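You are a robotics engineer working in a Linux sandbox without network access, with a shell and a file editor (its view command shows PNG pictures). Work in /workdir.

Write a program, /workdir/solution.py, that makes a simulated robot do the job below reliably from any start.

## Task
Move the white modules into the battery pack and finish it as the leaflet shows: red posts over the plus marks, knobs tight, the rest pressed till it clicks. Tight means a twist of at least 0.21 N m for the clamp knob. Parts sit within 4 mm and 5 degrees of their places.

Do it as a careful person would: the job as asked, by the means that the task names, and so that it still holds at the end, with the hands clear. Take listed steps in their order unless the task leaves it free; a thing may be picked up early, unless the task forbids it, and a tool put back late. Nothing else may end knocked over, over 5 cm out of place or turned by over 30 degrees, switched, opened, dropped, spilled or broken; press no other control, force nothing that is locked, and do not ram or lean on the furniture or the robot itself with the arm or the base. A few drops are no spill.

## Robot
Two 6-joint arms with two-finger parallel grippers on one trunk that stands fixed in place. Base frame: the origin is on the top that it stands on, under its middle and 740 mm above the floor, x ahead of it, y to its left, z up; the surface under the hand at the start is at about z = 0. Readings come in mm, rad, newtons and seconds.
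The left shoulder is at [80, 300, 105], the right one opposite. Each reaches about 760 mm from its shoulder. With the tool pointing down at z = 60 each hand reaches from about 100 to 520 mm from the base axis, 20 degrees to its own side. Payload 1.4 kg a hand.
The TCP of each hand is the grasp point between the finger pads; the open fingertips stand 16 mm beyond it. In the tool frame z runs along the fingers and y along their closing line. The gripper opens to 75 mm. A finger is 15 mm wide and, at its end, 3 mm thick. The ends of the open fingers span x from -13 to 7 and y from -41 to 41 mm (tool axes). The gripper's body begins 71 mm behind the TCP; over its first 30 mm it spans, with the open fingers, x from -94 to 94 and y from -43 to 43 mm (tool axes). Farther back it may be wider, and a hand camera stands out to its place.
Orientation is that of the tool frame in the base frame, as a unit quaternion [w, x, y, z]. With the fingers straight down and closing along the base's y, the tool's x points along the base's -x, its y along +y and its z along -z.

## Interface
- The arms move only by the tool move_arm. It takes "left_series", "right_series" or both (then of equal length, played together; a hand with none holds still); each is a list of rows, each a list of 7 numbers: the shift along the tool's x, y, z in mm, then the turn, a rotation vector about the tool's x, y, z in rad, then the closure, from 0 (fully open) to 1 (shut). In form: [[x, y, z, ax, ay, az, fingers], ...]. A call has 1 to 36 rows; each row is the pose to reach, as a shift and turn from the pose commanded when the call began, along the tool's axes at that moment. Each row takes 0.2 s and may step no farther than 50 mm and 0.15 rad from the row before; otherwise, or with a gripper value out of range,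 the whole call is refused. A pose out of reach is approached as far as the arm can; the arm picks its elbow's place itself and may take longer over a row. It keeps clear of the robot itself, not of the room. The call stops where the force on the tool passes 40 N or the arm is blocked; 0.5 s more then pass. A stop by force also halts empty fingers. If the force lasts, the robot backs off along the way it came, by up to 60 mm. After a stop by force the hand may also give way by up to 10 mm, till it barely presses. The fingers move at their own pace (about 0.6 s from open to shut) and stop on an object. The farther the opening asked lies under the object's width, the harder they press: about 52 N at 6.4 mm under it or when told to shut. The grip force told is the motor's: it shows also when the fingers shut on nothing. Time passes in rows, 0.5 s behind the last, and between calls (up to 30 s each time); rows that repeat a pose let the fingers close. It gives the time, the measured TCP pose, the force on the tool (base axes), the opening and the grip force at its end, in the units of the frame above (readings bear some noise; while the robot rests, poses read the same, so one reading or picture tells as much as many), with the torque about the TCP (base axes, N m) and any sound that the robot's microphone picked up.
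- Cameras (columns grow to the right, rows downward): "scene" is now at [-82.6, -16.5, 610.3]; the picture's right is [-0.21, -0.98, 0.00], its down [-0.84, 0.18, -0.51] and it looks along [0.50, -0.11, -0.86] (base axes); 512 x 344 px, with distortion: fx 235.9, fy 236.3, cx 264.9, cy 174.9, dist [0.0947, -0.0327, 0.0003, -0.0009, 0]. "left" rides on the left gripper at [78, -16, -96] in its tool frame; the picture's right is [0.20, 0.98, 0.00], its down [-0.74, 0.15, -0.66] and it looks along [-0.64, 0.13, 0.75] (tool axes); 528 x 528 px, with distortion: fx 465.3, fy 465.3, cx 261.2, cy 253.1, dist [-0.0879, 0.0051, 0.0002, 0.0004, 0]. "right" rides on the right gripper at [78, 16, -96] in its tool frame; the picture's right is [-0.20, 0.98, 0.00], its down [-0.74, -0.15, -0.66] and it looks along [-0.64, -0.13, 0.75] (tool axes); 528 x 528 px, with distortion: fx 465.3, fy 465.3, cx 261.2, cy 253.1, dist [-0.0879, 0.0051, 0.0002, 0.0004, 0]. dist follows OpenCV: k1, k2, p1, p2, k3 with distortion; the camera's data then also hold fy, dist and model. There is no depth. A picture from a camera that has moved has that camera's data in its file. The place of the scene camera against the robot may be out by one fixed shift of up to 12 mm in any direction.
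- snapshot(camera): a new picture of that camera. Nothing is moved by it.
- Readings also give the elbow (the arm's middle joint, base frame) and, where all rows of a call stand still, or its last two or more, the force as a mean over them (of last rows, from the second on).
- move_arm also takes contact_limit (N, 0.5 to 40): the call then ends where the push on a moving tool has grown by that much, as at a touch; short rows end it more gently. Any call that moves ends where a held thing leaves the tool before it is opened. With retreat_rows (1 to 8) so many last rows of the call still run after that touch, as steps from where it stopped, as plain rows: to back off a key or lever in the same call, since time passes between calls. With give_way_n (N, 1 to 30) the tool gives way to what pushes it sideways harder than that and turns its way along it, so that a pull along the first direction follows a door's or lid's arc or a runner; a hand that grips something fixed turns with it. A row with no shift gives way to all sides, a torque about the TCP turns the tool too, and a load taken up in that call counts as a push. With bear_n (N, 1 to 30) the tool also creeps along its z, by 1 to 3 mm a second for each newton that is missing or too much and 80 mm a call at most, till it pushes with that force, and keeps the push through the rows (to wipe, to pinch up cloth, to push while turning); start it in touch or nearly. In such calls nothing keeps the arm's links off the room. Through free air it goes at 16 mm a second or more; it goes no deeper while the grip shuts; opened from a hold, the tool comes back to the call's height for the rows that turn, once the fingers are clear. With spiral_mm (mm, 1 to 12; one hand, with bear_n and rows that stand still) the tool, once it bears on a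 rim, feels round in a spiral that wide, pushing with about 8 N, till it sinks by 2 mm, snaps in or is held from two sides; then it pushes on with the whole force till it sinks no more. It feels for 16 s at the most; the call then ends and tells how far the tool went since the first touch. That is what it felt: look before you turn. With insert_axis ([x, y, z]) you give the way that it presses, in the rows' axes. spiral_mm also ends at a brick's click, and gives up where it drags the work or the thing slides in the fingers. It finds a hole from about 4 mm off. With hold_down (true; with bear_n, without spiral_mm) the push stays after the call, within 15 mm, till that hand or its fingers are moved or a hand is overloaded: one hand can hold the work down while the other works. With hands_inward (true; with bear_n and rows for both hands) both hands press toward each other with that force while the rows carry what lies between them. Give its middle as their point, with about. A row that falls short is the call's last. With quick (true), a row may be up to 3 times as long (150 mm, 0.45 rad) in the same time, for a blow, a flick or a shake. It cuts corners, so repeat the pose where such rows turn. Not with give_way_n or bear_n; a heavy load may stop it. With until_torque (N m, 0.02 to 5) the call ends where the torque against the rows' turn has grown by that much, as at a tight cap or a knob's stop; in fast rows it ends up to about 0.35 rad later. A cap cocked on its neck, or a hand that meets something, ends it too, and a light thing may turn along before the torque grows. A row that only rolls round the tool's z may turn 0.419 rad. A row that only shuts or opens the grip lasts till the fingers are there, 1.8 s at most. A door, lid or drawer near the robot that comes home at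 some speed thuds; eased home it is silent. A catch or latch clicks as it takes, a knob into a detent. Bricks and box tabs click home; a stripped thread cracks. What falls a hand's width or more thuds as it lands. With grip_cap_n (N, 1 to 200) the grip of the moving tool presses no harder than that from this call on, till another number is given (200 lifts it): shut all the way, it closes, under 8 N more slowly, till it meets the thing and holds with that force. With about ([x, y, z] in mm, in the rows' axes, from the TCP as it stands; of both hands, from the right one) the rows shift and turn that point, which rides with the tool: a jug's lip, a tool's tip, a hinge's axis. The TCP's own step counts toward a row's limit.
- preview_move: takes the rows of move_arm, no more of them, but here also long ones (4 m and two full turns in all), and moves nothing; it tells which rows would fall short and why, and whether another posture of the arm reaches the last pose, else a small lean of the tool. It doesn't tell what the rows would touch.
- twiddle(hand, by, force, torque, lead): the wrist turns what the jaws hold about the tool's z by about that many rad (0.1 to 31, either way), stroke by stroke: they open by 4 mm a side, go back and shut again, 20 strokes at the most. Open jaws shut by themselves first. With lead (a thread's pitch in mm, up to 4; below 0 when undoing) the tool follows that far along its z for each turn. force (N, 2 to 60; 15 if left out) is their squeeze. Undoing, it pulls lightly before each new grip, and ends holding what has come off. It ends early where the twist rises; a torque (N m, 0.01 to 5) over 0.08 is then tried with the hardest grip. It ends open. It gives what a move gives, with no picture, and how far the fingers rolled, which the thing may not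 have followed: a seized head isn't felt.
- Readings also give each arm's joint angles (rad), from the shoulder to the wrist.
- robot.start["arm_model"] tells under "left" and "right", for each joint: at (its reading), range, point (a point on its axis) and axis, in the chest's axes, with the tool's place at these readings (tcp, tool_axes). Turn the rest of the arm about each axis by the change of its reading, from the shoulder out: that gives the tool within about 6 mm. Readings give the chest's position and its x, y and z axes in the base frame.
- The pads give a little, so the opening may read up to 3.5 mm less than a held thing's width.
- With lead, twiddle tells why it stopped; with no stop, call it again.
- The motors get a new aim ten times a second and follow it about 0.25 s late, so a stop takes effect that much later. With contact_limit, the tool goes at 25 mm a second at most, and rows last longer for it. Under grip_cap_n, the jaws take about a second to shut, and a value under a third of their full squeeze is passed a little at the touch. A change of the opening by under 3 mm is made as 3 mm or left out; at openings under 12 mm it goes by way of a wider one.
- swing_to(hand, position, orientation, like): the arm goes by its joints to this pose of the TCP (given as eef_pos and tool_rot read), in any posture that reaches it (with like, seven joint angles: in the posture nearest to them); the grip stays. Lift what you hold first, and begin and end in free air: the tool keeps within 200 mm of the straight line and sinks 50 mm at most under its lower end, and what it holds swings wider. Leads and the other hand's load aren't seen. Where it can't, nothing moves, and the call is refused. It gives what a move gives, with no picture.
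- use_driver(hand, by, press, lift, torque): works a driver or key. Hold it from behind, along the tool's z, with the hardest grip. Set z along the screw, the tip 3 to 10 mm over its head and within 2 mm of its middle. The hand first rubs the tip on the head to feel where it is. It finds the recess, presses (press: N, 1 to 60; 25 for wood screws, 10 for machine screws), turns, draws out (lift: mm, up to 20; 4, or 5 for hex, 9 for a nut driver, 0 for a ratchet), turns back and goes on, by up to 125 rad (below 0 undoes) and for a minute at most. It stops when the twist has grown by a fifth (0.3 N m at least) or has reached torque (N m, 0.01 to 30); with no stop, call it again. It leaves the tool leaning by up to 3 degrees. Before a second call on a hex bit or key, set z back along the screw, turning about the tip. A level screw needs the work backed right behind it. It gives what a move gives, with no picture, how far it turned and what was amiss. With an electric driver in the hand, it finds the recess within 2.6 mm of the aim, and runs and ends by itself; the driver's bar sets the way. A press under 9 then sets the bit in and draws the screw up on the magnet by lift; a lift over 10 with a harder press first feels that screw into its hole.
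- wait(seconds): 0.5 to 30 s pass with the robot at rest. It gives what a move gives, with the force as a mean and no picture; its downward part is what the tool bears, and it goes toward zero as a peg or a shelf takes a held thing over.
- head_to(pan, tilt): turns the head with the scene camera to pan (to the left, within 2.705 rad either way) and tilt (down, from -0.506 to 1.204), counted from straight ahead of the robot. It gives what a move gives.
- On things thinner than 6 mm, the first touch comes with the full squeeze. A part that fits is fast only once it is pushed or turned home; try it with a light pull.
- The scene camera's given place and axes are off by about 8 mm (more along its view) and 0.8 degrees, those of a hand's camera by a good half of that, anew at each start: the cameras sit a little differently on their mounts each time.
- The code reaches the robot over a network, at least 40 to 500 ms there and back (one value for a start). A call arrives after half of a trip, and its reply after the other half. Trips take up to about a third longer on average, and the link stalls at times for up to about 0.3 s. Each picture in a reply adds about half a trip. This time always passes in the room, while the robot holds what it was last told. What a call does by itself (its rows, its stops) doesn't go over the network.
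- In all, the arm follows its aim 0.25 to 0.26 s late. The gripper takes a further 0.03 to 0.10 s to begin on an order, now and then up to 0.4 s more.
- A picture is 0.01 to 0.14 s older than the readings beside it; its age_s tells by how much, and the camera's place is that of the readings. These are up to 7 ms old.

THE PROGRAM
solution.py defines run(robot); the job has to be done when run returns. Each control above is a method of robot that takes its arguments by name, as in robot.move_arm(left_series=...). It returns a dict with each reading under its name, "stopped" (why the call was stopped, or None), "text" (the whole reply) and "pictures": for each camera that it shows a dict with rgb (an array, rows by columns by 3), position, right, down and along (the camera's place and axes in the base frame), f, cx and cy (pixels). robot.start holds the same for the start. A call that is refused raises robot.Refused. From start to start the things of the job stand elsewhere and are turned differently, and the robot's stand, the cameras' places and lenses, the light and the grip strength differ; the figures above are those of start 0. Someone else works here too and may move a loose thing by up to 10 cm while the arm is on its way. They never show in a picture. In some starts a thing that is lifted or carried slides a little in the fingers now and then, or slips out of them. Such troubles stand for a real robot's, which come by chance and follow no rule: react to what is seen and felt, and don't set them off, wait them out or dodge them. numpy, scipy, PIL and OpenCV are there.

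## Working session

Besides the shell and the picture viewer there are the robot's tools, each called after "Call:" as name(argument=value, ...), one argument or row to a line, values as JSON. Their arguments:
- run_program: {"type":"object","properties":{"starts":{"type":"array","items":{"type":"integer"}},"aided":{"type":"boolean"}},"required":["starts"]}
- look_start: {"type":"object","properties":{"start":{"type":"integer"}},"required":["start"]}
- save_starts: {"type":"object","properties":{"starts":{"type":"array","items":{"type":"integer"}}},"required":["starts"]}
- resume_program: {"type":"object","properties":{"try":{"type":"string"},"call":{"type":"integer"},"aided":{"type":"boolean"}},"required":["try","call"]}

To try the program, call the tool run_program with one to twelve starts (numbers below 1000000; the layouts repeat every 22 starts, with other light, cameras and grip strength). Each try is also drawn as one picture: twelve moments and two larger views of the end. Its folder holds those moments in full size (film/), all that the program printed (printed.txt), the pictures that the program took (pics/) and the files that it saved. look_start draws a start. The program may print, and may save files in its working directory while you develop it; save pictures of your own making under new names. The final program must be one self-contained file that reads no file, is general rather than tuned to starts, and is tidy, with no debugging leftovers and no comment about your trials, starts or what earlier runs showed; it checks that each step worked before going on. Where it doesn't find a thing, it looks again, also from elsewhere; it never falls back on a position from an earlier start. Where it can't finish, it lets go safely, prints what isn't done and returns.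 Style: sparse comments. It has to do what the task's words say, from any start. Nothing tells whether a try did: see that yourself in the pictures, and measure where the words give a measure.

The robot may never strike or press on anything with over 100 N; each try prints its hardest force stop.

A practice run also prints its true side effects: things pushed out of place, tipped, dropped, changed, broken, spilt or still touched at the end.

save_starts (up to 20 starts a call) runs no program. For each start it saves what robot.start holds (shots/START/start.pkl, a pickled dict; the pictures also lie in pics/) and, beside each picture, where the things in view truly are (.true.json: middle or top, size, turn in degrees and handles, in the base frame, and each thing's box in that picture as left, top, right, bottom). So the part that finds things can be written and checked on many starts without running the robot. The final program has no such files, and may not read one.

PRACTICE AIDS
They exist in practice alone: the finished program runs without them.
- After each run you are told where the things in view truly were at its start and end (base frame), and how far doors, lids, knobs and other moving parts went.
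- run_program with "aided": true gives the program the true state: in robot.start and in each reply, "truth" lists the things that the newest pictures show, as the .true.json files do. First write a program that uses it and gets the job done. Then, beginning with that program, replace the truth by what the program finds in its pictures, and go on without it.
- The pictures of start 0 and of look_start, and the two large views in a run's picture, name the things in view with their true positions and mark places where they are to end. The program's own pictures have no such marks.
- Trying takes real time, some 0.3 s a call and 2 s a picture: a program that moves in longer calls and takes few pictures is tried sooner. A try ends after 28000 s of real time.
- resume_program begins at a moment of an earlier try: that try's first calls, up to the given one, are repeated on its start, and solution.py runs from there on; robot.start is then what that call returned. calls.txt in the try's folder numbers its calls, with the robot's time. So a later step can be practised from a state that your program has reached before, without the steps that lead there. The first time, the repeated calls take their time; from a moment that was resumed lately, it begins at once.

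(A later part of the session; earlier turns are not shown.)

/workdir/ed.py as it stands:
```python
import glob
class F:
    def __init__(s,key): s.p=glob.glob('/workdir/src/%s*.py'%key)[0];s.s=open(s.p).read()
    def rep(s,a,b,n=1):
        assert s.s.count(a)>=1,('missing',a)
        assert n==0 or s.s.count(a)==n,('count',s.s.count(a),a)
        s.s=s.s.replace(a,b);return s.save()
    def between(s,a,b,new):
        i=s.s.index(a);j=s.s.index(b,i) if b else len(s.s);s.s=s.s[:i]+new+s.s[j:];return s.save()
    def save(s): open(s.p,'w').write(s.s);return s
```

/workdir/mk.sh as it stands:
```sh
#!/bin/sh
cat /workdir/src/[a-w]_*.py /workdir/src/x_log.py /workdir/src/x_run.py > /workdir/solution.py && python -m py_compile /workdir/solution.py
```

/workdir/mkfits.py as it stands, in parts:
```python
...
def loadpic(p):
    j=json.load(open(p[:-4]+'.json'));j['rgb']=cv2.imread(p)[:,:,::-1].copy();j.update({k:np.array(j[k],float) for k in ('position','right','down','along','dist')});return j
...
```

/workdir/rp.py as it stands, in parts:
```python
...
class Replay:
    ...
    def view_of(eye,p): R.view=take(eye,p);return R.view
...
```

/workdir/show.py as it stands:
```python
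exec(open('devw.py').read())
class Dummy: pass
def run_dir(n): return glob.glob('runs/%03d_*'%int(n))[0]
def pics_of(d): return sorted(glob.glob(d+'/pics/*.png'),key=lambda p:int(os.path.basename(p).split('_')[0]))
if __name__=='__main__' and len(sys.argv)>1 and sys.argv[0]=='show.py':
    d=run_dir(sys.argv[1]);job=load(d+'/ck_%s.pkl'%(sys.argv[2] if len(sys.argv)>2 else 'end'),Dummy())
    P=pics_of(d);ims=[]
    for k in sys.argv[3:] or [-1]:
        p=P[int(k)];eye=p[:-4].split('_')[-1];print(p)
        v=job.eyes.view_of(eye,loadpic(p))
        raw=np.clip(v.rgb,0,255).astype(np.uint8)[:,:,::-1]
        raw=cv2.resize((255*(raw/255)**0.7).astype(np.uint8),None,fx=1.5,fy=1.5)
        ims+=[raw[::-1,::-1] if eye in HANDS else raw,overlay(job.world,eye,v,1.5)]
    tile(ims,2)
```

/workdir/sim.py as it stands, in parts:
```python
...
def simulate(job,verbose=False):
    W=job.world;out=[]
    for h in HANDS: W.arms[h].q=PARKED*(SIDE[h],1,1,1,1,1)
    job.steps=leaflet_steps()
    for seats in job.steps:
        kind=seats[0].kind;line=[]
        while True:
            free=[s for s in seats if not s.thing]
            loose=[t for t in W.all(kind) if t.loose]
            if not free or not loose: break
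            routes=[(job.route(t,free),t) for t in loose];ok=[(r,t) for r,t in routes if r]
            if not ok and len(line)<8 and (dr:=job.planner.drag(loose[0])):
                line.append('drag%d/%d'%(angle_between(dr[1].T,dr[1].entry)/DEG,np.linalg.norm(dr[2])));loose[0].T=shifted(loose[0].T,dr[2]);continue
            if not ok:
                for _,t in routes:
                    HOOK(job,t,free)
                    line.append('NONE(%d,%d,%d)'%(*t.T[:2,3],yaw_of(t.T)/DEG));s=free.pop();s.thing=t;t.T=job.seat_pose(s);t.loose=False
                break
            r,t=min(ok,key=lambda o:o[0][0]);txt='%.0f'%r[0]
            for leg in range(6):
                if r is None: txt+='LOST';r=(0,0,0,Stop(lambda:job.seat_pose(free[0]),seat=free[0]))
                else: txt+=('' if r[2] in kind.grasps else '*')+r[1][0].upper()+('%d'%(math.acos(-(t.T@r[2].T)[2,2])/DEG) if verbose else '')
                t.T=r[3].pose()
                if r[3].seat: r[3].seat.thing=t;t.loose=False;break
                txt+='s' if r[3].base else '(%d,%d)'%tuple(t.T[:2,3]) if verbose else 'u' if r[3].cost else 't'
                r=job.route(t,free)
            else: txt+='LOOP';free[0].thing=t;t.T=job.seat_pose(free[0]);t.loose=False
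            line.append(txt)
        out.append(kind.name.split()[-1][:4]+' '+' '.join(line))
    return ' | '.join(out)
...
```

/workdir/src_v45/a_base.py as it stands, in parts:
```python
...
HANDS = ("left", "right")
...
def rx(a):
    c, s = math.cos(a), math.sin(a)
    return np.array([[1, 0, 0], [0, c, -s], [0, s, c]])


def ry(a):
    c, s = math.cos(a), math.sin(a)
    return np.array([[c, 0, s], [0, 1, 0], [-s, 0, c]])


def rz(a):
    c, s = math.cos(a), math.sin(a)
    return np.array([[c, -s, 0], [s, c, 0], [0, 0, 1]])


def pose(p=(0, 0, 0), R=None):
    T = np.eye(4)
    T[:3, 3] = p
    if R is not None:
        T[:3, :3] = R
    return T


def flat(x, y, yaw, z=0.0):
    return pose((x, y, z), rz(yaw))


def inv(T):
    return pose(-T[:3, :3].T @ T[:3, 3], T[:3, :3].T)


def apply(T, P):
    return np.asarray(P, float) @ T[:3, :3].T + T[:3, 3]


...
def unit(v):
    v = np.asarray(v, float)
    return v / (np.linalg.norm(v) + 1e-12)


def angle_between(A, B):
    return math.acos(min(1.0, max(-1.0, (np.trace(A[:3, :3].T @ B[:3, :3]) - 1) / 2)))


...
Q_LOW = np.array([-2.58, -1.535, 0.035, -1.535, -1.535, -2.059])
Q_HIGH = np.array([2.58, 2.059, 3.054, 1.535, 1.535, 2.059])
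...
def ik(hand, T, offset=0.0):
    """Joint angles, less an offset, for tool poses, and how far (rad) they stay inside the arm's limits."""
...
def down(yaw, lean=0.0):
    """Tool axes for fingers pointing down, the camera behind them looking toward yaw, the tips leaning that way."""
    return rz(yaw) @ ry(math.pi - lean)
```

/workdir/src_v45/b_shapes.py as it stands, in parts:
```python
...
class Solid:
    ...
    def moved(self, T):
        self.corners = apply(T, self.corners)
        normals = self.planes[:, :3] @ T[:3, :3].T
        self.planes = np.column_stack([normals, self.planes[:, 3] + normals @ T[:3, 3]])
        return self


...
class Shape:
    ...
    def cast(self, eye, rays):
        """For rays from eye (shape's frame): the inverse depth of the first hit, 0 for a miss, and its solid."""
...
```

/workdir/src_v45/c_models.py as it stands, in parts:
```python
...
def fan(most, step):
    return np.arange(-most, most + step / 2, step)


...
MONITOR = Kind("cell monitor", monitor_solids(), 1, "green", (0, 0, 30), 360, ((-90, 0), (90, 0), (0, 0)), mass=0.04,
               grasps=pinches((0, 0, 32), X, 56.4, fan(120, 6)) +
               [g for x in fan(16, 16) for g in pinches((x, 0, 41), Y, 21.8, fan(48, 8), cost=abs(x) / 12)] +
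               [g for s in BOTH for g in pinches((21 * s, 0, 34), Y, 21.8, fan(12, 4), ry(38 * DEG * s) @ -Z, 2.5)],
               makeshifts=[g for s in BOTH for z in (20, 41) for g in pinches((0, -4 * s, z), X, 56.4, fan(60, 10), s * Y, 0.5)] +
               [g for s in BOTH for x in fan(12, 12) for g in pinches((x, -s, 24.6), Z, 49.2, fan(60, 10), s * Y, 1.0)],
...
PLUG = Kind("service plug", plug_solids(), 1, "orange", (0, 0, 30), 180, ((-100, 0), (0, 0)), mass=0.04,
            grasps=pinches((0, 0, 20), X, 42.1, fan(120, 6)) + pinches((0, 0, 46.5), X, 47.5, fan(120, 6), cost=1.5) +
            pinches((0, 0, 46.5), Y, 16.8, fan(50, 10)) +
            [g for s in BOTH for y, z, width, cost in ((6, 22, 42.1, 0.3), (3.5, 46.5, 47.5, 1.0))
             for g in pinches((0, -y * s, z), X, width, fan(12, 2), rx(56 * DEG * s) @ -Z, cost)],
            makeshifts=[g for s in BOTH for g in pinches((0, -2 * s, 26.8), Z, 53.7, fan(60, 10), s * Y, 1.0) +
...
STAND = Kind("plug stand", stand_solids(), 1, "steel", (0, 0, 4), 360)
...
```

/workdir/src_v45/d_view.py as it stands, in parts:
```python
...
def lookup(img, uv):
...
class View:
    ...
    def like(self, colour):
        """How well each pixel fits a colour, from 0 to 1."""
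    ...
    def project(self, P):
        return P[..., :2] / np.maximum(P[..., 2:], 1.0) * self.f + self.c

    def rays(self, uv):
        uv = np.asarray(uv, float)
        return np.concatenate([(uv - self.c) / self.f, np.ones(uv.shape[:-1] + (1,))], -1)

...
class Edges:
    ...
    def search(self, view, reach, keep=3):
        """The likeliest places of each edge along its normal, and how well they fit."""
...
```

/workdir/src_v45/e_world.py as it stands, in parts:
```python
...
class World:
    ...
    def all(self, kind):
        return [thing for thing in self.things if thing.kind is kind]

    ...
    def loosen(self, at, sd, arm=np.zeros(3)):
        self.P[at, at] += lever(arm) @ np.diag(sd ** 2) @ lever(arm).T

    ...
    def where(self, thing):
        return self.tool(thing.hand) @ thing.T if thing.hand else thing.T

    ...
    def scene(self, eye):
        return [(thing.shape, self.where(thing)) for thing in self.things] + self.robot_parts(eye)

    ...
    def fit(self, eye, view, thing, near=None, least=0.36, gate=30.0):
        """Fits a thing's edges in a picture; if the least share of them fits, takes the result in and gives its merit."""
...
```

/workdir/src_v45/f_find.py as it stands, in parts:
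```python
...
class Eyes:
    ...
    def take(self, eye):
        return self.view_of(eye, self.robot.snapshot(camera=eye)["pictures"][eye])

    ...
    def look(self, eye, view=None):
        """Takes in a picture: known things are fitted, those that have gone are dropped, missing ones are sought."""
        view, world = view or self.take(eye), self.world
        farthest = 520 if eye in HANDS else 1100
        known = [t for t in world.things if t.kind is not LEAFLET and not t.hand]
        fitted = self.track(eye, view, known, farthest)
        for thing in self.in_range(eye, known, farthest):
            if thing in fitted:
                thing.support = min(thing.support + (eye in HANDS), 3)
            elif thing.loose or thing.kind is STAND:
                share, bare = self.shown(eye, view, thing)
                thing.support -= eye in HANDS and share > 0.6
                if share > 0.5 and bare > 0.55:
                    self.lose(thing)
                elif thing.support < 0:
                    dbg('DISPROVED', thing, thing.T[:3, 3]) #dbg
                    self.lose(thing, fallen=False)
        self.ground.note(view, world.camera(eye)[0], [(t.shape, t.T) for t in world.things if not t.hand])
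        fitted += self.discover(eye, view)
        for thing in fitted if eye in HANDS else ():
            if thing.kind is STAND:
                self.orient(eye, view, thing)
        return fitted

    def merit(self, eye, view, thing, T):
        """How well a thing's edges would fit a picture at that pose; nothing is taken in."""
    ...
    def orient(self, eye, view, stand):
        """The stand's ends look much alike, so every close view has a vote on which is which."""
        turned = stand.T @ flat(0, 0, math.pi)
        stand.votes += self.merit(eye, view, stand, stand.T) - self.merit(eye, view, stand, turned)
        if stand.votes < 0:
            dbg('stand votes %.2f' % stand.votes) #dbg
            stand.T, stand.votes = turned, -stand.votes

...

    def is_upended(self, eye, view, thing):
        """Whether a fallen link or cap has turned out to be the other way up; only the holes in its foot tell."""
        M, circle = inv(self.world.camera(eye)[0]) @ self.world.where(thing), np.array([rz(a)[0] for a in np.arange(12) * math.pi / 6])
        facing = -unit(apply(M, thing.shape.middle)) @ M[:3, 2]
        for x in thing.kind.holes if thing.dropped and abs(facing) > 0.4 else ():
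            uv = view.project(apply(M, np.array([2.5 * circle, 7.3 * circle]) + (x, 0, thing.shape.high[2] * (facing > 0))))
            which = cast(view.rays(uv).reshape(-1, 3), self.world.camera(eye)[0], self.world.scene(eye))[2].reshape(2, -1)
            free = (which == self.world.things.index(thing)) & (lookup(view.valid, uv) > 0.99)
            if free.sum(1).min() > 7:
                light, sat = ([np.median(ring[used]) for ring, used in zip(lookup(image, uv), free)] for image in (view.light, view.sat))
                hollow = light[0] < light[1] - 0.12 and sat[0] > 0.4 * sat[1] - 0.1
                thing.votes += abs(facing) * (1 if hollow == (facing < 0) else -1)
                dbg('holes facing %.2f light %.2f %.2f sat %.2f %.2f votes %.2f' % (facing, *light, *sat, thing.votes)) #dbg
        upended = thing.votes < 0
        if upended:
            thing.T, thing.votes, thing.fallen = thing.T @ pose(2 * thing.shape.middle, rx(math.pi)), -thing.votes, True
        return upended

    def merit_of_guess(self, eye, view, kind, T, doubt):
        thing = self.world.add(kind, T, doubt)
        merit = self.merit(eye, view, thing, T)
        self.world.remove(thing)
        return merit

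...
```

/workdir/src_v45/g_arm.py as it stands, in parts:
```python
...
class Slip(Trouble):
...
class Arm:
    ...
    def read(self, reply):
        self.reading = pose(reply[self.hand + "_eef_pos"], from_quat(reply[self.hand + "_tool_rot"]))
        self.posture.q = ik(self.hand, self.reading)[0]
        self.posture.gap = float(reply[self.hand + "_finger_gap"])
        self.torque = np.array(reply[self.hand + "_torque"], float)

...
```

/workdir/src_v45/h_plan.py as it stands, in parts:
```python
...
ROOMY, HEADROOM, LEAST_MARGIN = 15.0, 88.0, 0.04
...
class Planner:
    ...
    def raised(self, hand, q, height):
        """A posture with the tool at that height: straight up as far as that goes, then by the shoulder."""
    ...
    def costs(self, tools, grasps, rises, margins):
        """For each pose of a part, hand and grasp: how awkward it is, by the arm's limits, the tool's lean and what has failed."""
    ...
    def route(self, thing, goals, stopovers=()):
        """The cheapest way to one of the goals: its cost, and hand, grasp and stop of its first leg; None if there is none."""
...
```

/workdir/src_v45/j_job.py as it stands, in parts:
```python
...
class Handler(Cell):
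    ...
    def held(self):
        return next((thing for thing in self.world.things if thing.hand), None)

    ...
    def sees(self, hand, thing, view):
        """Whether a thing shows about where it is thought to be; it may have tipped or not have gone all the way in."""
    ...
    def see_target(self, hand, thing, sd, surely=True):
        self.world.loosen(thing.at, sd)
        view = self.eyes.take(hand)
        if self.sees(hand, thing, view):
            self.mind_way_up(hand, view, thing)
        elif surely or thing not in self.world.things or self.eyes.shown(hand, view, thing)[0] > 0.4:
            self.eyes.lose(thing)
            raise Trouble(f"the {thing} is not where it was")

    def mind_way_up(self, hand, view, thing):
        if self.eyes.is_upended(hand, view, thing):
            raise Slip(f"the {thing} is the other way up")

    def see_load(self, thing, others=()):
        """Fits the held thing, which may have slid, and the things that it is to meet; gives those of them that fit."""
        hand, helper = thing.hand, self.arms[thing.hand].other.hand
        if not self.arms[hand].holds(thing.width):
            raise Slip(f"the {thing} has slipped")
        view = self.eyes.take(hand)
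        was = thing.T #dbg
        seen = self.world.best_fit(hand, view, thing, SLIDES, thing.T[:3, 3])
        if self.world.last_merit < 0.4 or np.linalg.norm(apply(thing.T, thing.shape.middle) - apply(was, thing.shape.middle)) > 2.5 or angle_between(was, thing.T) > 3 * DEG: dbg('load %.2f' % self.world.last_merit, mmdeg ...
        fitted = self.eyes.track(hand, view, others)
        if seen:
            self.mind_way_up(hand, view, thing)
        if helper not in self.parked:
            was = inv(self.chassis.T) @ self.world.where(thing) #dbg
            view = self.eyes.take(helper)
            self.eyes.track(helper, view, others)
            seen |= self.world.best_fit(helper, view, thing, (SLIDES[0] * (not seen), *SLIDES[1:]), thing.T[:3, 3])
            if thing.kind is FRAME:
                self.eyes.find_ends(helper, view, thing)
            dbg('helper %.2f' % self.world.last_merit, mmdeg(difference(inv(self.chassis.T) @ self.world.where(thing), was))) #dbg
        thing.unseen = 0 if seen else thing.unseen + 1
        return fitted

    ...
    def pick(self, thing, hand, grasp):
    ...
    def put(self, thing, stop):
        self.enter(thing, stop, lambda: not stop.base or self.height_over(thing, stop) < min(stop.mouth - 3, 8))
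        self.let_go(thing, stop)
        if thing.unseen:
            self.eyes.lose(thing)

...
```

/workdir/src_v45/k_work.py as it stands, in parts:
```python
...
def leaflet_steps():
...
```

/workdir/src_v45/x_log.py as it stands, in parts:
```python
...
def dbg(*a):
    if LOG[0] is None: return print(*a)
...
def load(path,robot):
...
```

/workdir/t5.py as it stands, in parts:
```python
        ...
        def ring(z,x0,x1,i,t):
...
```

```bash
cd /workdir; export OMP_NUM_THREADS=1 OPENBLAS_NUM_THREADS=1; cat > t93.py <<'E'
import sys;sys.argv=['x']
exec(open('rp.py').read())
for r in (200,260,320):
  for z in (140,170,200,230):
    for lean in (0,0.35):
        q,m=ik('left',pose((80+r,300,z),ry(-lean)@down(0)));print(r,z,lean,q.round(2),round(float(m),2),end=' | ')
    print()
print(Q_LOW,Q_HIGH)
E
python t93.py; grep -n "def down" -A4 src/a_base.py
```

```text
200 140 0 [ 0.   -0.03  1.8   1.38 -0.    0.  ] 0.16 | 200 140 0.35 [ 0.   -0.35  2.05  1.09 -0.    0.  ] 0.44 | 
200 170 0 [ 0.   -0.02  1.66  1.5  -0.    0.  ] 0.04 | 200 170 0.35 [ 0.   -0.34  1.92  1.21 -0.    0.  ] 0.33 | 
200 200 0 [ 0.    0.01  1.52  1.62 -0.    0.  ] -0.08 | 200 200 0.35 [ 0.   -0.3   1.78  1.32 -0.    0.  ] 0.22 | 
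200 230 0 [ 0.    0.05  1.35  1.75 -0.    0.  ] -0.21 | 200 230 0.35 [ 0.   -0.26  1.62  1.43 -0.    0.  ] 0.1 | 
260 140 0 [ 0.    0.2   1.55  1.4  -0.    0.  ] 0.14 | 260 140 0.35 [ 0.   -0.13  1.88  1.04 -0.    0.  ] 0.5 | 
260 170 0 [ 0.    0.21  1.41  1.52 -0.    0.  ] 0.02 | 260 170 0.35 [ 0.   -0.11  1.75  1.15 -0.    0.  ] 0.38 | 
260 200 0 [ 0.    0.25  1.24  1.65 -0.    0.  ] -0.12 | 260 200 0.35 [ 0.   -0.09  1.6   1.27 -0.    0.  ] 0.26 | 
260 230 0 [ 0.    0.3   1.04  1.8  -0.    0.  ] -0.26 | 260 230 0.35 [ 0.   -0.04  1.44  1.4  -0.    0.  ] 0.14 | 
320 140 0 [ 0.    0.45  1.21  1.48 -0.    0.  ] 0.06 | 320 140 0.35 [ 0.    0.1   1.66  1.03 -0.    0.  ] 0.5 | 
320 170 0 [ 0.    0.48  1.04  1.62 -0.    0.  ] -0.08 | 320 170 0.35 [ 0.    0.12  1.52  1.15 -0.    0.  ] 0.38 | 
320 200 0 [ 0.    0.54  0.82  1.78 -0.    0.  ] -0.24 | 320 200 0.35 [ 0.    0.14  1.37  1.28 -0.    0.  ] 0.25 | 
320 230 0 [ 0.    0.74  0.33  2.07 -0.    0.  ] -0.54 | 320 230 0.35 [ 0.    0.19  1.18  1.42 -0.    0.  ] 0.12 | 
[-2.58 -1.53  0.04 -1.53 -1.53 -2.06] [2.58 2.06 3.05 1.53 1.53 2.06]
218:def down(yaw, lean=0.0):
219-    """Tool axes for fingers pointing down, the camera behind them looking toward yaw, the tips leaning that way."""
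220-    return rz(yaw) @ ry(math.pi - lean)
```

```bash
cd /workdir; export OMP_NUM_THREADS=1 OPENBLAS_NUM_THREADS=1; grep -n "READY" src/*.py; python - <<'E'
from ed import F
h=F('h')
h.rep('''READY = np.array([0.0, -0.35, 1.55, 1.25, 0.0, 0.0])
''','''TUCKS = [(-0.12, 1.82, 1.1, 0), (-0.1, 1.65, 1.23, 0), (-0.2, 1.55, 1.3, 0), (-0.35, 1.55, 1.25, 0)]
''')
h.between('''        ups = [[self.raised''','''        rng = self.world.rng''','''        ups = [[self.raised(hand, q, low + h) for q in (start, goal)] for h in (0, 25, 55, 90, 140, 200)]
        yield from ups[:4]
        for up, tuck in zip(ups[1:], TUCKS):
            tucked = [np.array([q[0], *tuck, q[5]]) for q in (start, goal)]
            yield from ([up[0], *between, up[1]] for between in ([np.mean(tucked, 0)], tucked[:1], tucked[1:], tucked))
        yield from ups[4:] + [tucked]
''')
h.rep('''        """Rows of joint readings from where the arm is to the readings goal, high enough for what may have been moved."""''',
'''        """Rows of joint readings from here to the readings goal: high enough for what may have been moved, low with a load."""''')
h.rep('''                lack = lack if room > min(7, *(rooms - 2 + 0.05 * far)) else np.inf
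''','''                lack = max(lack, 0.06 * (height - max(160, *heights)) * bool(arm.held))
                lack = lack if room > min(7, *(rooms - 2 + 0.05 * far)) else np.inf
''')
h.rep("if best[0] <= 0.3 * max(count - 8, 0):","if best[0] <= 0.2 * max(count - 16, 0):")
E
./mk.sh; cat devw.py | head -20; python t92.py
```

```text
src/h_plan.py:6:READY = np.array([0.0, -0.35, 1.55, 1.25, 0.0, 0.0])
src/h_plan.py:121:        tucked = [np.concatenate([q[:1], READY[1:5], q[5:]]) for q in (start, goal)]
exec(open('fitgeo.py').read())
def world_from(r):
    W=World()
    for h in HANDS: W.arms[h].q=ik(h,reading(r,h))[0];W.arms[h].gap=r[h+'_finger_gap']
    return W
def overlay(W,eye,view,scale=2,extra=()):
    im=cv2.resize(np.clip(view.rgb,0,255).astype(np.uint8)[:,:,::-1].copy(),None,fx=scale,fy=scale,interpolation=cv2.INTER_CUBIC)
    C=W.camera(eye)[0];sc=W.scene(eye)
    for k,t in enumerate(W.things):
        E=Edges(view,C,sc,k,step=2.5 if eye=='scene' else 4,most=600)
        for p in E.uv: cv2.circle(im,(int((p[0]+0.5)*scale*16-8),int((p[1]+0.5)*scale*16-8)),10,(0,255,255),-1,cv2.LINE_AA,4)
    if eye in HANDS: im=im[::-1,::-1].copy()
    for t,txt in extra:
        p=view.project(apply(inv(C)@W.where(t),t.shape.middle))
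        if eye in HANDS: p=np.array([view.w,view.h])-p
        cv2.putText(im,txt,(int(p[0]*scale)+8,int(p[1]*scale)-8),0,0.4,(0,255,0),1)
    return im
def tile(ims,cols,out='v/m.png'):
    ims=list(ims);H=max(i.shape[0] for i in ims);Wd=max(i.shape[1] for i in ims)
    ims=[cv2.copyMakeBorder(i,0,H-i.shape[0],0,Wd-i.shape[1],cv2.BORDER_CONSTANT) for i in ims]
039_start104 595 left busbar link [-73.   7. 116.  57.   1. -47.] [ -7.  14.  90.  76.  -0. -99.] z 56 122 max 211 n 36 0.9s
039_start104 786 right busbar link [ -3.   5. 120.  75. -26.  55.] [ 36.  24.  92.  21. -46. -34.] z 97 118 max 154 n 43 1.9s
039_start105 156 right module [80. 32. 74. 66.  5. 46.] [41. 20. 85. 66.  5. 40.] z 81 102 max 160 n 26 0.8s
039_start108 706 left service plug [ -4.  -5. 135.  56. -51. -94.] [-84.  19. 116.  38. -48. 101.] z 53 70 max 211 n 68 1.5s
039_start110 127 left module [-19.  57.  43.  51. -42. -47.] [-80.  -3. 130.   2.   8.   7.] z 67 82 max 194 n 43 0.9s
039_start110 144 left module [-19.  56.  44.  49. -41. -44.] [-80.  -3. 130.   2.   8.   7.] z 71 83 max 195 n 43 0.8s
039_start110 577 right busbar link [-19.  54.  46.  55.   7.  16.] [ 91. -22. 140.  49.  26.  62.] z 51 49 max 194 n 37 1.3s
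045_start107 339 left clamp frame [-10.  20.  98.  70. -15. -93.] [-15. -15. 116.  76.  15.  76.] z 58 126 max 193 n 46 1.3s
045_start107 366 left clamp knob [-99.  40.  64.  78.   1.  36.] [ -37.    5.   95.   84.    1. -101.] z 71 144 max 151 n 41 0.9s
045_start107 661 left busbar link [-107.  -28.  140.   53.  -10.  -25.] [-71.  10. 110.  44.   7.  23.] z 57 50 max 113 n 33 0.9s
045_start111 147 left module [-23.  53.  41.  70. -35. -59.] [-84.  22.  92.  37. -27. -39.] z 86 79 max 199 n 35 0.6s
045_start111 652 left cell monitor [-34.  25.  99.  19. -14. -17.] [-83.  28.  99.  47. -45. 105.] z 55 76 max 172 n 59 0.9s
045_start111 700 right service plug [ 89. -15. 144.  28.  39.  51.] [-67.   6. 134.  55. -52.  80.] z 41 83 max 205 n 57 1.1s
045_start112 147 left module [24. 50. 61. 24. 10. 10.] [  3. -28. 146.  14.   1.   2.] z 56 85 max 195 n 33 0.5s
045_start113 721 right cell monitor [ 69. -13. 142.   8. -15. -13.] [ 85.  40.  79.  56.  47. -91.] z 58 86 max 160 n 34 2.1s
045_start114 109 left module [  3.  14. 105.  75.  -0.   1.] [-68.  15.  97.  68. -10. 112.] z 81 93 max 199 n 46 1.5s
045_start114 348 right clamp knob [-39.  47.  51.  70.  -3. -12.] [86. 22. 89. 69. 10. 91.] z 74 74 max 195 n 43 2.7s
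045_start114 597 right red cap [ -9.  -3. 136.  71.  -9.  17.] [ 75. -13. 123.  76.  22. -75.] z 53 123 max 165 n 50 0.4s
045_start115 593 right red cap [ -5.  44.  68.  31. -25. -33.] [108. -27. 146.  47.  44.  70.] z 63 53 max 195 n 37 1.1sTraceback (most recent call last):
  File "/workdir/t92.py", line 20, in <module>
    print(fk('left',READY))
                    ^^^^^
NameError: name 'READY' is not defined. Did you mean: 'LEAD'?
```

```bash
cd /workdir; export OMP_NUM_THREADS=1 OPENBLAS_NUM_THREADS=1; sed -n 1,16p src/a_base.py; python - <<'E'
from ed import F
f=F('f')
f.between('''    def is_upended(self''','''    def merit_of_guess''','''    def in_sight(self, eye, view, thing, points):
        """Where points on a thing lie in a picture, and which of them nothing hides."""
        camera = self.world.camera(eye)[0]
        uv = view.project(apply(inv(camera) @ self.world.where(thing), points))
        which = cast(view.rays(uv).reshape(-1, 3), camera, self.world.scene(eye))[2].reshape(uv.shape[:-1])
        return uv, (which == self.world.things.index(thing)) & (lookup(view.valid, uv) > 0.99)

    def mind_sides(self, eye, view, thing):
        """Gives a view its vote on sides that look alike: by the monitor's label, or the holes under a fallen link or cap."""
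        M = inv(self.world.camera(eye)[0]) @ self.world.where(thing)
        _, front, top = -unit(apply(M, thing.shape.middle)) @ M[:3, :3] * (1, -1, 1)
        if thing.kind is MONITOR and abs(front) > 0.2:
            patch = np.stack(np.meshgrid(fan(18, 4), -10.9 * np.sign(front), 31.2 + fan(4, 4)), -1).reshape(-1, 3)
            uv, free = self.in_sight(eye, view, thing, patch)
            plain = lookup(np.maximum(view.like("green"), view.sat > 0.3), uv)
            thing.votes += front * free @ (0.5 - plain) / len(patch)
            dbg('label %.2f free %d plain %.2f votes %.2f' % (front, free.sum(), free @ plain / max(free.sum(), 1), thing.votes)) if thing.votes < 0.6 or front * free @ (0.5 - plain) < 0 else 0 #dbg
        circle = np.array([rz(a)[0] for a in np.arange(12) * math.pi / 6])
        for x in thing.kind.holes if thing.dropped and abs(top) > 0.4 else ():
            uv, free = self.in_sight(eye, view, thing, np.array([2.5 * circle, 7.3 * circle]) + (x, 0, thing.shape.high[2] * (top > 0)))
            if free.sum(1).min() > 7:
                light, sat = ([np.median(ring[used]) for ring, used in zip(lookup(image, uv), free)] for image in (view.light, view.sat))
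                thing.votes += -top if light[0] < light[1] - 0.12 and sat[0] > 0.4 * sat[1] - 0.1 else top
                dbg('holes facing %.2f light %.2f %.2f sat %.2f %.2f votes %.2f' % (top, *light, *sat, thing.votes)) #dbg
        if thing.votes < 0:
            thing.T = thing.T @ (flat(0, 0, math.pi) if thing.kind is MONITOR else pose(2 * thing.shape.middle, rx(math.pi)))
            thing.votes, thing.fallen = -thing.votes, thing.fallen or thing.kind is not MONITOR

''')
f.rep('''            if thing.kind is STAND:
                self.orient(eye, view, thing)
''','''            if thing.kind is STAND:
                self.orient(eye, view, thing)
            elif thing.kind is MONITOR:
                self.mind_sides(eye, view, thing)
''')
j=F('j')
j.rep('''        self.world.loosen(thing.at, sd)
        view = self.eyes.take(hand)
        if self.sees(hand, thing, view):
            self.mind_way_up(hand, view, thing)
''','''        self.world.loosen(thing.at, sd)
        view, before = self.eyes.take(hand), thing.T
        if self.sees(hand, thing, view):
            self.mind_turn(hand, view, thing, before)
''')
j.between('''    def mind_way_up''','''    def see_load''','''    def mind_turn(self, hand, view, thing, before):
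        self.eyes.mind_sides(hand, view, thing)
        if angle_between(before, thing.T) > 2.5:
            raise Slip(f"the {thing} is the other way round")

''')
j.rep("self.mind_way_up(hand, view, thing)","self.mind_turn(hand, view, thing, thing.T)")
E
grep -n "mind_way_up\|is_upended" src/*.py *.py | grep -v "^solution\|^final"; grep -n "COLOURS = " -A14 src/b_shapes.py
```

```text
import contextlib
import functools
import itertools
import math
import numpy as np
import cv2
from scipy.spatial import ConvexHull
from scipy.spatial.transform import Rotation

HANDS = ("left", "right")
SIDE = {"left": 1.0, "right": -1.0}
DEG = math.pi / 180


def rot(v):
    return cv2.Rodrigues(np.asarray(v, float).reshape(3, 1))[0]
sol_old.py:1505:    def is_upended(self, eye, view, thing):
sol_old.py:2338:            self.mind_way_up(hand, view, thing)
sol_old.py:2343:    def mind_way_up(self, hand, view, thing):
sol_old.py:2344:        if self.eyes.is_upended(hand, view, thing):
sol_old.py:2358:            self.mind_way_up(hand, view, thing)
6:COLOURS = {
7-    "any": (0, 180, 0, 9, 0, 9),
8-    "table": (141, 10, 0.21, 0.46, 0.3, 1.7),
9-    "sky": (158, 8, 0.62, 2.5, 0.55, 2.0),
10-    "orange": (-41, 13, 0.55, 2.5, 0.4, 1.9),
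11-    "red": (3, 10, 0.5, 2.5, 0.4, 1.6),
12-    "green": (-159, 17, 0.48, 2.5, 0.25, 1.4),
13-    "brass": (-78, 10, 0.38, 1.2, 0.45, 1.9),
14-    "copper": (-36, 14, 0.28, 1.0, 0.35, 1.9),
15-    "white": (0, 180, 0, 0.09, 0.65, 3.0),
16-    "paper": (0, 180, 0, 0.17, 0.9, 3.0),
17-    "steel": (0, 180, 0, 0.08, 0.65, 3.0),
18-    "shiny": (0, 180, 0, 0.18, 0.25, 3.0),
19-    "dark": (0, 180, 0, 0.17, 0.0, 0.75),
20-}
```

```bash
cd /workdir; export OMP_NUM_THREADS=1 OPENBLAS_NUM_THREADS=1; python - <<'E'
from ed import F
f=F('f')
f.rep("thing.votes, thing.fallen = -thing.votes, thing.fallen or thing.kind is not MONITOR","thing.votes, thing.fallen = -thing.votes, True")
c=F('c')
c.rep("((-90, 0), (90, 0), (0, 0)), mass=0.04","((-90, 0), (0, 0)), mass=0.04")
c.rep("falls=((0, 90), (0, -90), (0, 180)),","falls=((90, 0), (0, 90), (0, -90), (0, 180)),")
h=F('h')
h.rep('''def berth(hand''','''Route = collections.namedtuple("Route", "cost hand grasp stop tools")


def berth(hand''')
h.rep('''        """The cheapest way to one of the goals: its cost, and hand, grasp and stop of its first leg; None if there is none."""
        best = self.search(thing, goals, [])
        if best is None or best[0] > 4:''','''        """The cheapest way to one of the goals, if any: hand, grasp and stop of its first leg, and the tools' poses on all of it."""
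        best = self.search(thing, goals, [])
        if best is None or best.cost > 4:''')
h.rep("(best is None or best[0] > 6)","(best is None or best.cost > 6)")
h.rep('''                return total, HANDS[label // len(grasps)], grasps[label % len(grasps)], stops[stop]
''','''                ahead = [(HANDS[label // len(grasps)], tools[node, label % len(grasps)]) for node, label in touched if node]
                return Route(total, HANDS[label // len(grasps)], grasps[label % len(grasps)], stops[stop], ahead)
''')
h.rep("[(rests[-1], 2.5)] * (thing.kind in (MONITOR, PLUG))","[(rests[-1], 1.5 if thing.kind is PLUG else 2.5)] * (len(rests) > 1)")
h.rep('''        picks = puts.copy()
''','''        picks = puts.copy()
        if thing.kind in (MONITOR, PLUG) and goals[0].seat:
            puts[ends] += 15 * (1 + tools[ends, None, :, 2, 2])
''')
h.rep('''    def costs(self, tools, grasps, rises, margins):
        """For each pose of a part, hand and grasp: how awkward it is, by the arm's limits, the tool's lean and what has failed."""
        lean = np.arccos(np.clip(-tools[..., 2, 2], -1, 1))''','''    def costs(self, tools, grasps, rises, margins):
        """For each pose of a part, hand and grasp: how awkward it is, by the arm's limits, the tool's lean and what has failed."""
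        lean, slack = np.arccos(np.clip(-tools[..., 2, 2], -1, 1)), margins <= LEAST_MARGIN''')
h.rep("np.where((lean < 1.12) &","np.where((lean < 1.12 + 0.06 * slack) &")
a=F('a')
a.rep("import contextlib\n","import collections\nimport contextlib\n")
k=F('k')
k.rep('''            (self.fit_in if route[3].seat else self.put)(thing, route[3])
''','''            (self.fit_in if route.stop.seat else self.put)(thing, self.adopt(thing, route).stop)
''')
k.rep('''            (_, hand, grasp, _), thing = min(routes, key=lambda option: (not option[1].dropped, option[0][0]))
''','''            route, thing = min(routes, key=lambda option: (not option[1].dropped, option[0].cost))
''')
k.rep("            return self.pick(thing, hand, grasp)\n","            return self.pick(thing, self.adopt(thing, route).hand, route.grasp)\n")
k.rep("self.put(thing, route[3])","self.put(thing, route.stop)")
k.rep('''    def clicked(self''','''    def adopt(self, thing, route):
        """Takes a route as the plan; where it costs more than the last plan promised, that one is not to be made again."""
        if thing.plan and route.cost > thing.plan.cost + 2:
            dbg('LETDOWN %.1f %.1f' % (thing.plan.cost, route.cost)) #dbg
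            self.planner.failures += thing.plan.tools
        thing.plan = route
        return route

    def clicked(self''')
e=F('e')
e.rep("self.hand, self.width = None, 0.0","self.hand, self.width, self.plan = None, 0.0, None")
E
./mk.sh; cat src/x_log.py | sed -n 1,87p
```

```text
import os, sys, time, pickle, traceback, json
np.set_printoptions(precision=1,suppress=True,linewidth=170)
CFG=json.load(open('/workdir/cfg.json')) if os.path.exists('/workdir/cfg.json') else {}
class Log:
    def __init__(s,robot):
        s.robot=robot; s.calls=[]; s.start=robot.start; s.Refused=robot.Refused; s.base=0
    def __getattr__(s,name):
        if name.startswith('__'): raise AttributeError(name)
        def f(**kw):
            t0=time.time()
            r=getattr(s.robot,name)(**kw)
            SPENT[name]=SPENT.get(name,0)+time.time()-t0
            s.calls.append((name,kw,{k:v for k,v in r.items() if k!='pictures'},None))
            if r.get('stopped'): dbg('STOPPED',r['stopped'].split(';')[0])
            odd=[k for k in r if k not in KNOWN and 'stopped in' not in k and 'stops so' not in k and 'joints allow' not in k and 'mean force' not in k]
            if odd: dbg('KEYS',{k:r[k] for k in odd})
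            return r
        return f
    def save(s): pickle.dump(({},s.calls),open('log.pkl','wb'));pickle.dump(LAGS,open('lags.pkl','wb'))
    @property
    def n(s): return s.base+len(s.calls)
KNOWN=['truth','taken','stopped','text','t','chest position','chest axes','head pan, tilt','pictures']+[h+'_'+k for h in HANDS for k in ('eef_pos','tool_rot','contact_force','torque','finger_gap','grasp_force','joint angles','elbow')]
LOG=[None];SPENT={};LAGS=[]
def mmdeg(d): return '[%.1f %.1f %.1f | %.1f %.1f %.1f]'%(*d[:3],*(d[3:]/DEG))
def dbg(*a):
    if LOG[0] is None: return print(*a)
    with open('dbg.txt','a') as f: print(LOG[0].n,*a,file=f)
def shared():
    d={}
    for k in KINDS:
        d['k'+k.name]=k;d['s'+k.name]=k.shape
        for i,g in enumerate(k.grasps): d['g%d%s'%(i,k.name)]=g
    for n in ('Job','World','Arm','Eyes','Planner','Ground','Thing','Posture','Lag','Seat','Grasp','Edges','Glimpse','View'): d['c'+n]=globals()[n]
    return d
def dump(job,path):
    ids={id(v):k for k,v in shared().items()};ids[id(job.robot)]='robot'
    class P(pickle.Pickler):
        def persistent_id(s,o): return ids.get(id(o))
    P(open(path,'wb')).dump(job)
def load(path,robot):
    d=shared();d['robot']=robot
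    class U(pickle.Unpickler):
        def persistent_load(s,k): return d.get(k)
    job=U(open(path,'rb')).load()
    job.planner.__dict__.setdefault('failures',[]);job.__dict__.setdefault('attempt',None);job.eyes.__dict__.setdefault('last_seen',{});job.eyes.__dict__.setdefault('lost',set());job.eyes.__dict__.setdefault('glimpses',{})
    job.__dict__.setdefault('started',True);job.__dict__.setdefault('surveyed',True)
    for t in job.world.things: t.__dict__.setdefault('fallen',False);t.__dict__.setdefault('setbacks',0);t.__dict__.setdefault('unseen',0);t.__dict__.setdefault('support',1);t.__dict__.setdefault('votes',0);t.__dict__.setdefault('dropped',t.fallen)
    for s in sum(job.steps,[]): s.__dict__.setdefault('meant',inv(job.chassis.T)@s.thing.T if s.thing else None)
    return job
class Enough(BaseException): pass
def checkpoint(job):
    if LOG[0] is None: return
    dump(job,'ck_%d.pkl'%LOG[0].n); dbg('---')
    if sum(s.thing is not None for st in job.steps for s in st)>=CFG.get('parts',99): raise Enough()

if CFG.get('drops'):
    _go=Cell.go;DROPPED={}
    def go(self,hand,q):
        arm=self.arms[hand];t=arm.posture.held
        rng=np.random.default_rng(int(abs(q.sum())*1e6))
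        p=CFG['drops'].get(t.kind.name,0) if t else 0
        if t and not t.dropped and DROPPED.get(t.kind,0)<CFG.get('most',2) and rng.random()<p:
            DROPPED[t.kind]=DROPPED.get(t.kind,0)+1
            call=arm.call
            def spoilt(name,**kw):
                if name!='move_arm': return call(name,**kw)
                rows=kw[hand+'_series'];k=min(len(rows)-1,int(rng.integers(4,8) if rng.random()<0.4 else rng.integers(4,max(len(rows),5))))
                rows=[r[:6]+[1.0 if i<k else max(0,1-(t.width+5)/75)] for i,r in enumerate(rows[:k+3])]
                del arm.call
                call(name,**{hand+'_series':rows})
                arm.closure=rows[-1][6];arm.command,arm.adrift=arm.reading,True
                dbg('DROP',t,'row',k,'at',self.world.where(t)[:3,3])
                raise Slip('forced drop')
            arm.call=spoilt
        try: _go(self,hand,q)
        finally: arm.__dict__.pop('call',None)
    Cell.go=go
    def work(self):
        self.persist(self.survey, lambda: self.surveyed, 6)
        for seats in self.steps:
            if not self.persist(lambda: self.advance(seats), lambda: all(seat.fast for seat in seats), 10 + 2 * len(seats)):
                dbg('STEP FAILED',seats[0].kind.name)
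                if self.held: self.arms[self.held.hand].grip(70);self.recover()
    Job.work=work
    def clamp(self,seats):
        for s in seats: s.fast=True
    Job.clamp=clamp
```

```bash
cd /workdir; export OMP_NUM_THREADS=1 OPENBLAS_NUM_THREADS=1; python - <<'E'
from ed import F
e=F('e')
e.rep("self.hand, self.width, self.plan = None, 0.0, None","self.hand, self.width = None, 0.0")
k=F('k')
k.between('''        if thing.plan and''','''        return route

''','''        planned_for, cost, tools = self.promise or (None, 0.0, [])
        if planned_for is thing and route.cost > cost + 2:
            dbg('LETDOWN %.1f %.1f' % (cost, route.cost)) #dbg
            self.planner.failures += tools
        self.promise = (thing, route.cost, route.tools)
''')
k.rep("        self.steps = leaflet_steps()\n","        self.steps, self.promise = leaflet_steps(), None\n")
k.rep('''                if self.held:
                    self.held.setbacks += 1
''','''                if self.held:
                    self.held.setbacks += 1
                self.promise = None
''')
x=F('x_log')
x.rep("job.__dict__.setdefault('started',True);","job.__dict__.setdefault('promise',None);job.__dict__.setdefault('started',True);")
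E
sed -i "s/s.thing=t;t.T=job.seat_pose(s)/s.thing=t;t.T=job.seat_pose(s)/" sim.py
./mk.sh; (python sim.py 0 v > s0.txt &) ; python sim.py 1 v > s1.txt; sleep 15; cat s0.txt s1.txt | awk -F'|' '{split($1,a," "); print a[1], $(NF-1), $NF}'; grep -c "NONE\|LOST\|LOOP" s0.txt s1.txt
```

```text
110  moni 8L30(110,-100)R0   plug 9L42(110,40)R9 9s
68  moni 8L41(210,70)L0   plug 12L1(326,0)R45(160,0)L0 15s
26  moni 11L6(400,115)L42sL0   plug 6L47sL10 10s
94  moni 8L41(350,399)L0   plug 12L2(373,377)L38sL9 8s
30  moni 11L6(410,195)L42sL0   plug 6L47sL10 13s
10  moni 8L36(120,-100)R0   plug 12L27(400,386)L44sL10 9s
34  moni 15L16(138,-12)L36(159,0)R0   plug 13L1(160,-26)L45(160,0)R0 27s
80  moni 22*L36(168,-72)L36sL15   plug 7L46(80,120)L0 13s
104  moni 8L47(370,419)L0   plug 9L45(370,420)L0 8s
106  moni 11R0(222,-378)R36sL8   plug 12L2(342,126)L45(130,40)R0 18s
108  moni 6L42sL0   plug 12L9(343,357)L44sL10 7s
89  moni 11*L42(149,39)R0   plug 16*L12(172,-16)R45(270,-430)R0 12s
47  moni 15*L40(200,365)L36sL0   plug 8L45sL0 8s
93  moni 6L36sL0   plug 11L0(360,203)L45sL10 8s
51  moni 14L0(88,-87)R36(119,-29)L0   plug 9L45(450,350)L0 12s
53  moni 16*L30(490,265)L36sL0   plug 11L1(200,313)L38sL0 10s
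33  moni 11L1(492,368)L36sL0   plug 9L45(270,420)L0 11s
101  moni 9L40(99,-110)L0   plug 13L22(172,-46)R45(150,-60)L0 12s
103  moni 12L0(251,-7)L36sL8   plug 17*L41(146,22)R45(160,0)L0 15s
105  moni 12L22(210,404)L42sL0   plug 11L1(490,193)L45sL10 12s
41  moni 22L1(128,-27)R36(119,-99)L15   plug 18*L21(97,-113)L45(220,510)L0 21s
109  moni 12L1(251,2)L36sL7   plug 31*L31(252,3)R45(160,0)L0 19s
s0.txt:0
s1.txt:0
```

```bash
cd /workdir; export OMP_NUM_THREADS=1 OPENBLAS_NUM_THREADS=1; cat > t94.py <<'E'
import sys;B=sys.argv[1:];sys.argv=['x']
exec(open('rp.py').read())
import io
# the label vote on every view of the monitor in earlier runs
old=Eyes.mind_sides
for run in B:
    d='runs/'+run;L=open(d+'/dbg.txt').read().split('\n')
    first=[int(l.split()[0]) for l in L if 'pick cell monitor' in l or 'no cell monitor' in l]
    cks=sorted(int(p.split('_')[-1][:-4]) for p in glob.glob(d+'/ck_*.pkl') if 'end' not in p)
    stop=[int(l.split()[0]) for l in L if 'pick service plug' in l]+[9999]
    V=[]
    def ms(s,eye,view,t):
        v=t.votes;t.votes=100;old(s,eye,view,t);dv=t.votes-100;t.votes=v
        if t.kind is MONITOR: V.append('%.2f'%dv)
    Eyes.mind_sides=ms
    for a,b in zip(cks,cks[1:]):
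        if first[0]-2<=a<stop[0]:
            job=load(d+'/ck_%d.pkl'%a,None);C=pickle.load(open(d+'/log.pkl','rb'))[1]
            R=Replay(d,a,b);R.hook=lambda n:None
            for n in range(a+1,b+1):
                c=R.calls[n-R.base-1]
                if c[0]=='snapshot' and c[1]['camera'] in HANDS and n<a+4:
                    eye=c[1]['camera'];view=job.eyes.view_of(eye,loadpic(R.pics[n]));t=job.world.all(MONITOR)
                    if t and job.world.fit(eye,view,t[0],None,0.25,60): job.eyes.mind_sides(eye,view,t[0])
                    else: V.append('-')
                elif c[0]!='snapshot':
                    for h in HANDS: job.arms[h].read(c[2])
    print(run,V)
E
python t94.py 045_start107 045_start111 045_start112 045_start113 045_start114 045_start115 039_start104 039_start106 039_start108 039_start109 039_start110 036_start89 036_start94 036_start98 036_start101 036_start103 2>&1 | tail -20
```

```text
label -0.74 free 30 plain 0.00 votes 99.63
label -0.74 free 30 plain 0.00 votes 99.63
label -0.74 free 30 plain 0.00 votes 99.63
045_start107 ['-0.37', '-0.37', '-0.37']
045_start111 ['0.11']
045_start112 ['0.20', '0.11', '0.00', '0.00']
045_start113 ['0.13', '0.00']
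045_start114 ['0.00', '0.00', '0.00']
045_start115 ['0.50', '0.50', '0.00', '0.00']
039_start104 ['0.20', '-', '0.00', '0.00', '0.00']
039_start106 ['0.42', '0.48', '0.48', '0.48', '0.44', '0.39', '0.48', '0.48', '0.19', '0.00', '0.00']
039_start108 ['0.48', '0.50']
039_start109 ['0.44', '0.38', '0.48', '0.50', '0.28', '0.35']
039_start110 ['0.50', '0.49', '0.50', '0.00', '-']
036_start89 ['0.00']
036_start94 ['0.21', '0.11', '0.48', '0.49', '0.19', '0.26', '0.00', '0.00']
036_start98 ['0.49', '0.12', '0.17', '0.00', '0.00']
036_start101 ['0.16', '0.00', '0.00', '0.00']
036_start103 ['0.45', '0.41', '0.50', '0.50', '0.00', '0.00']
```

```bash
cd /workdir; cat cfg.json; ./mk.sh
```

```text
{}
```

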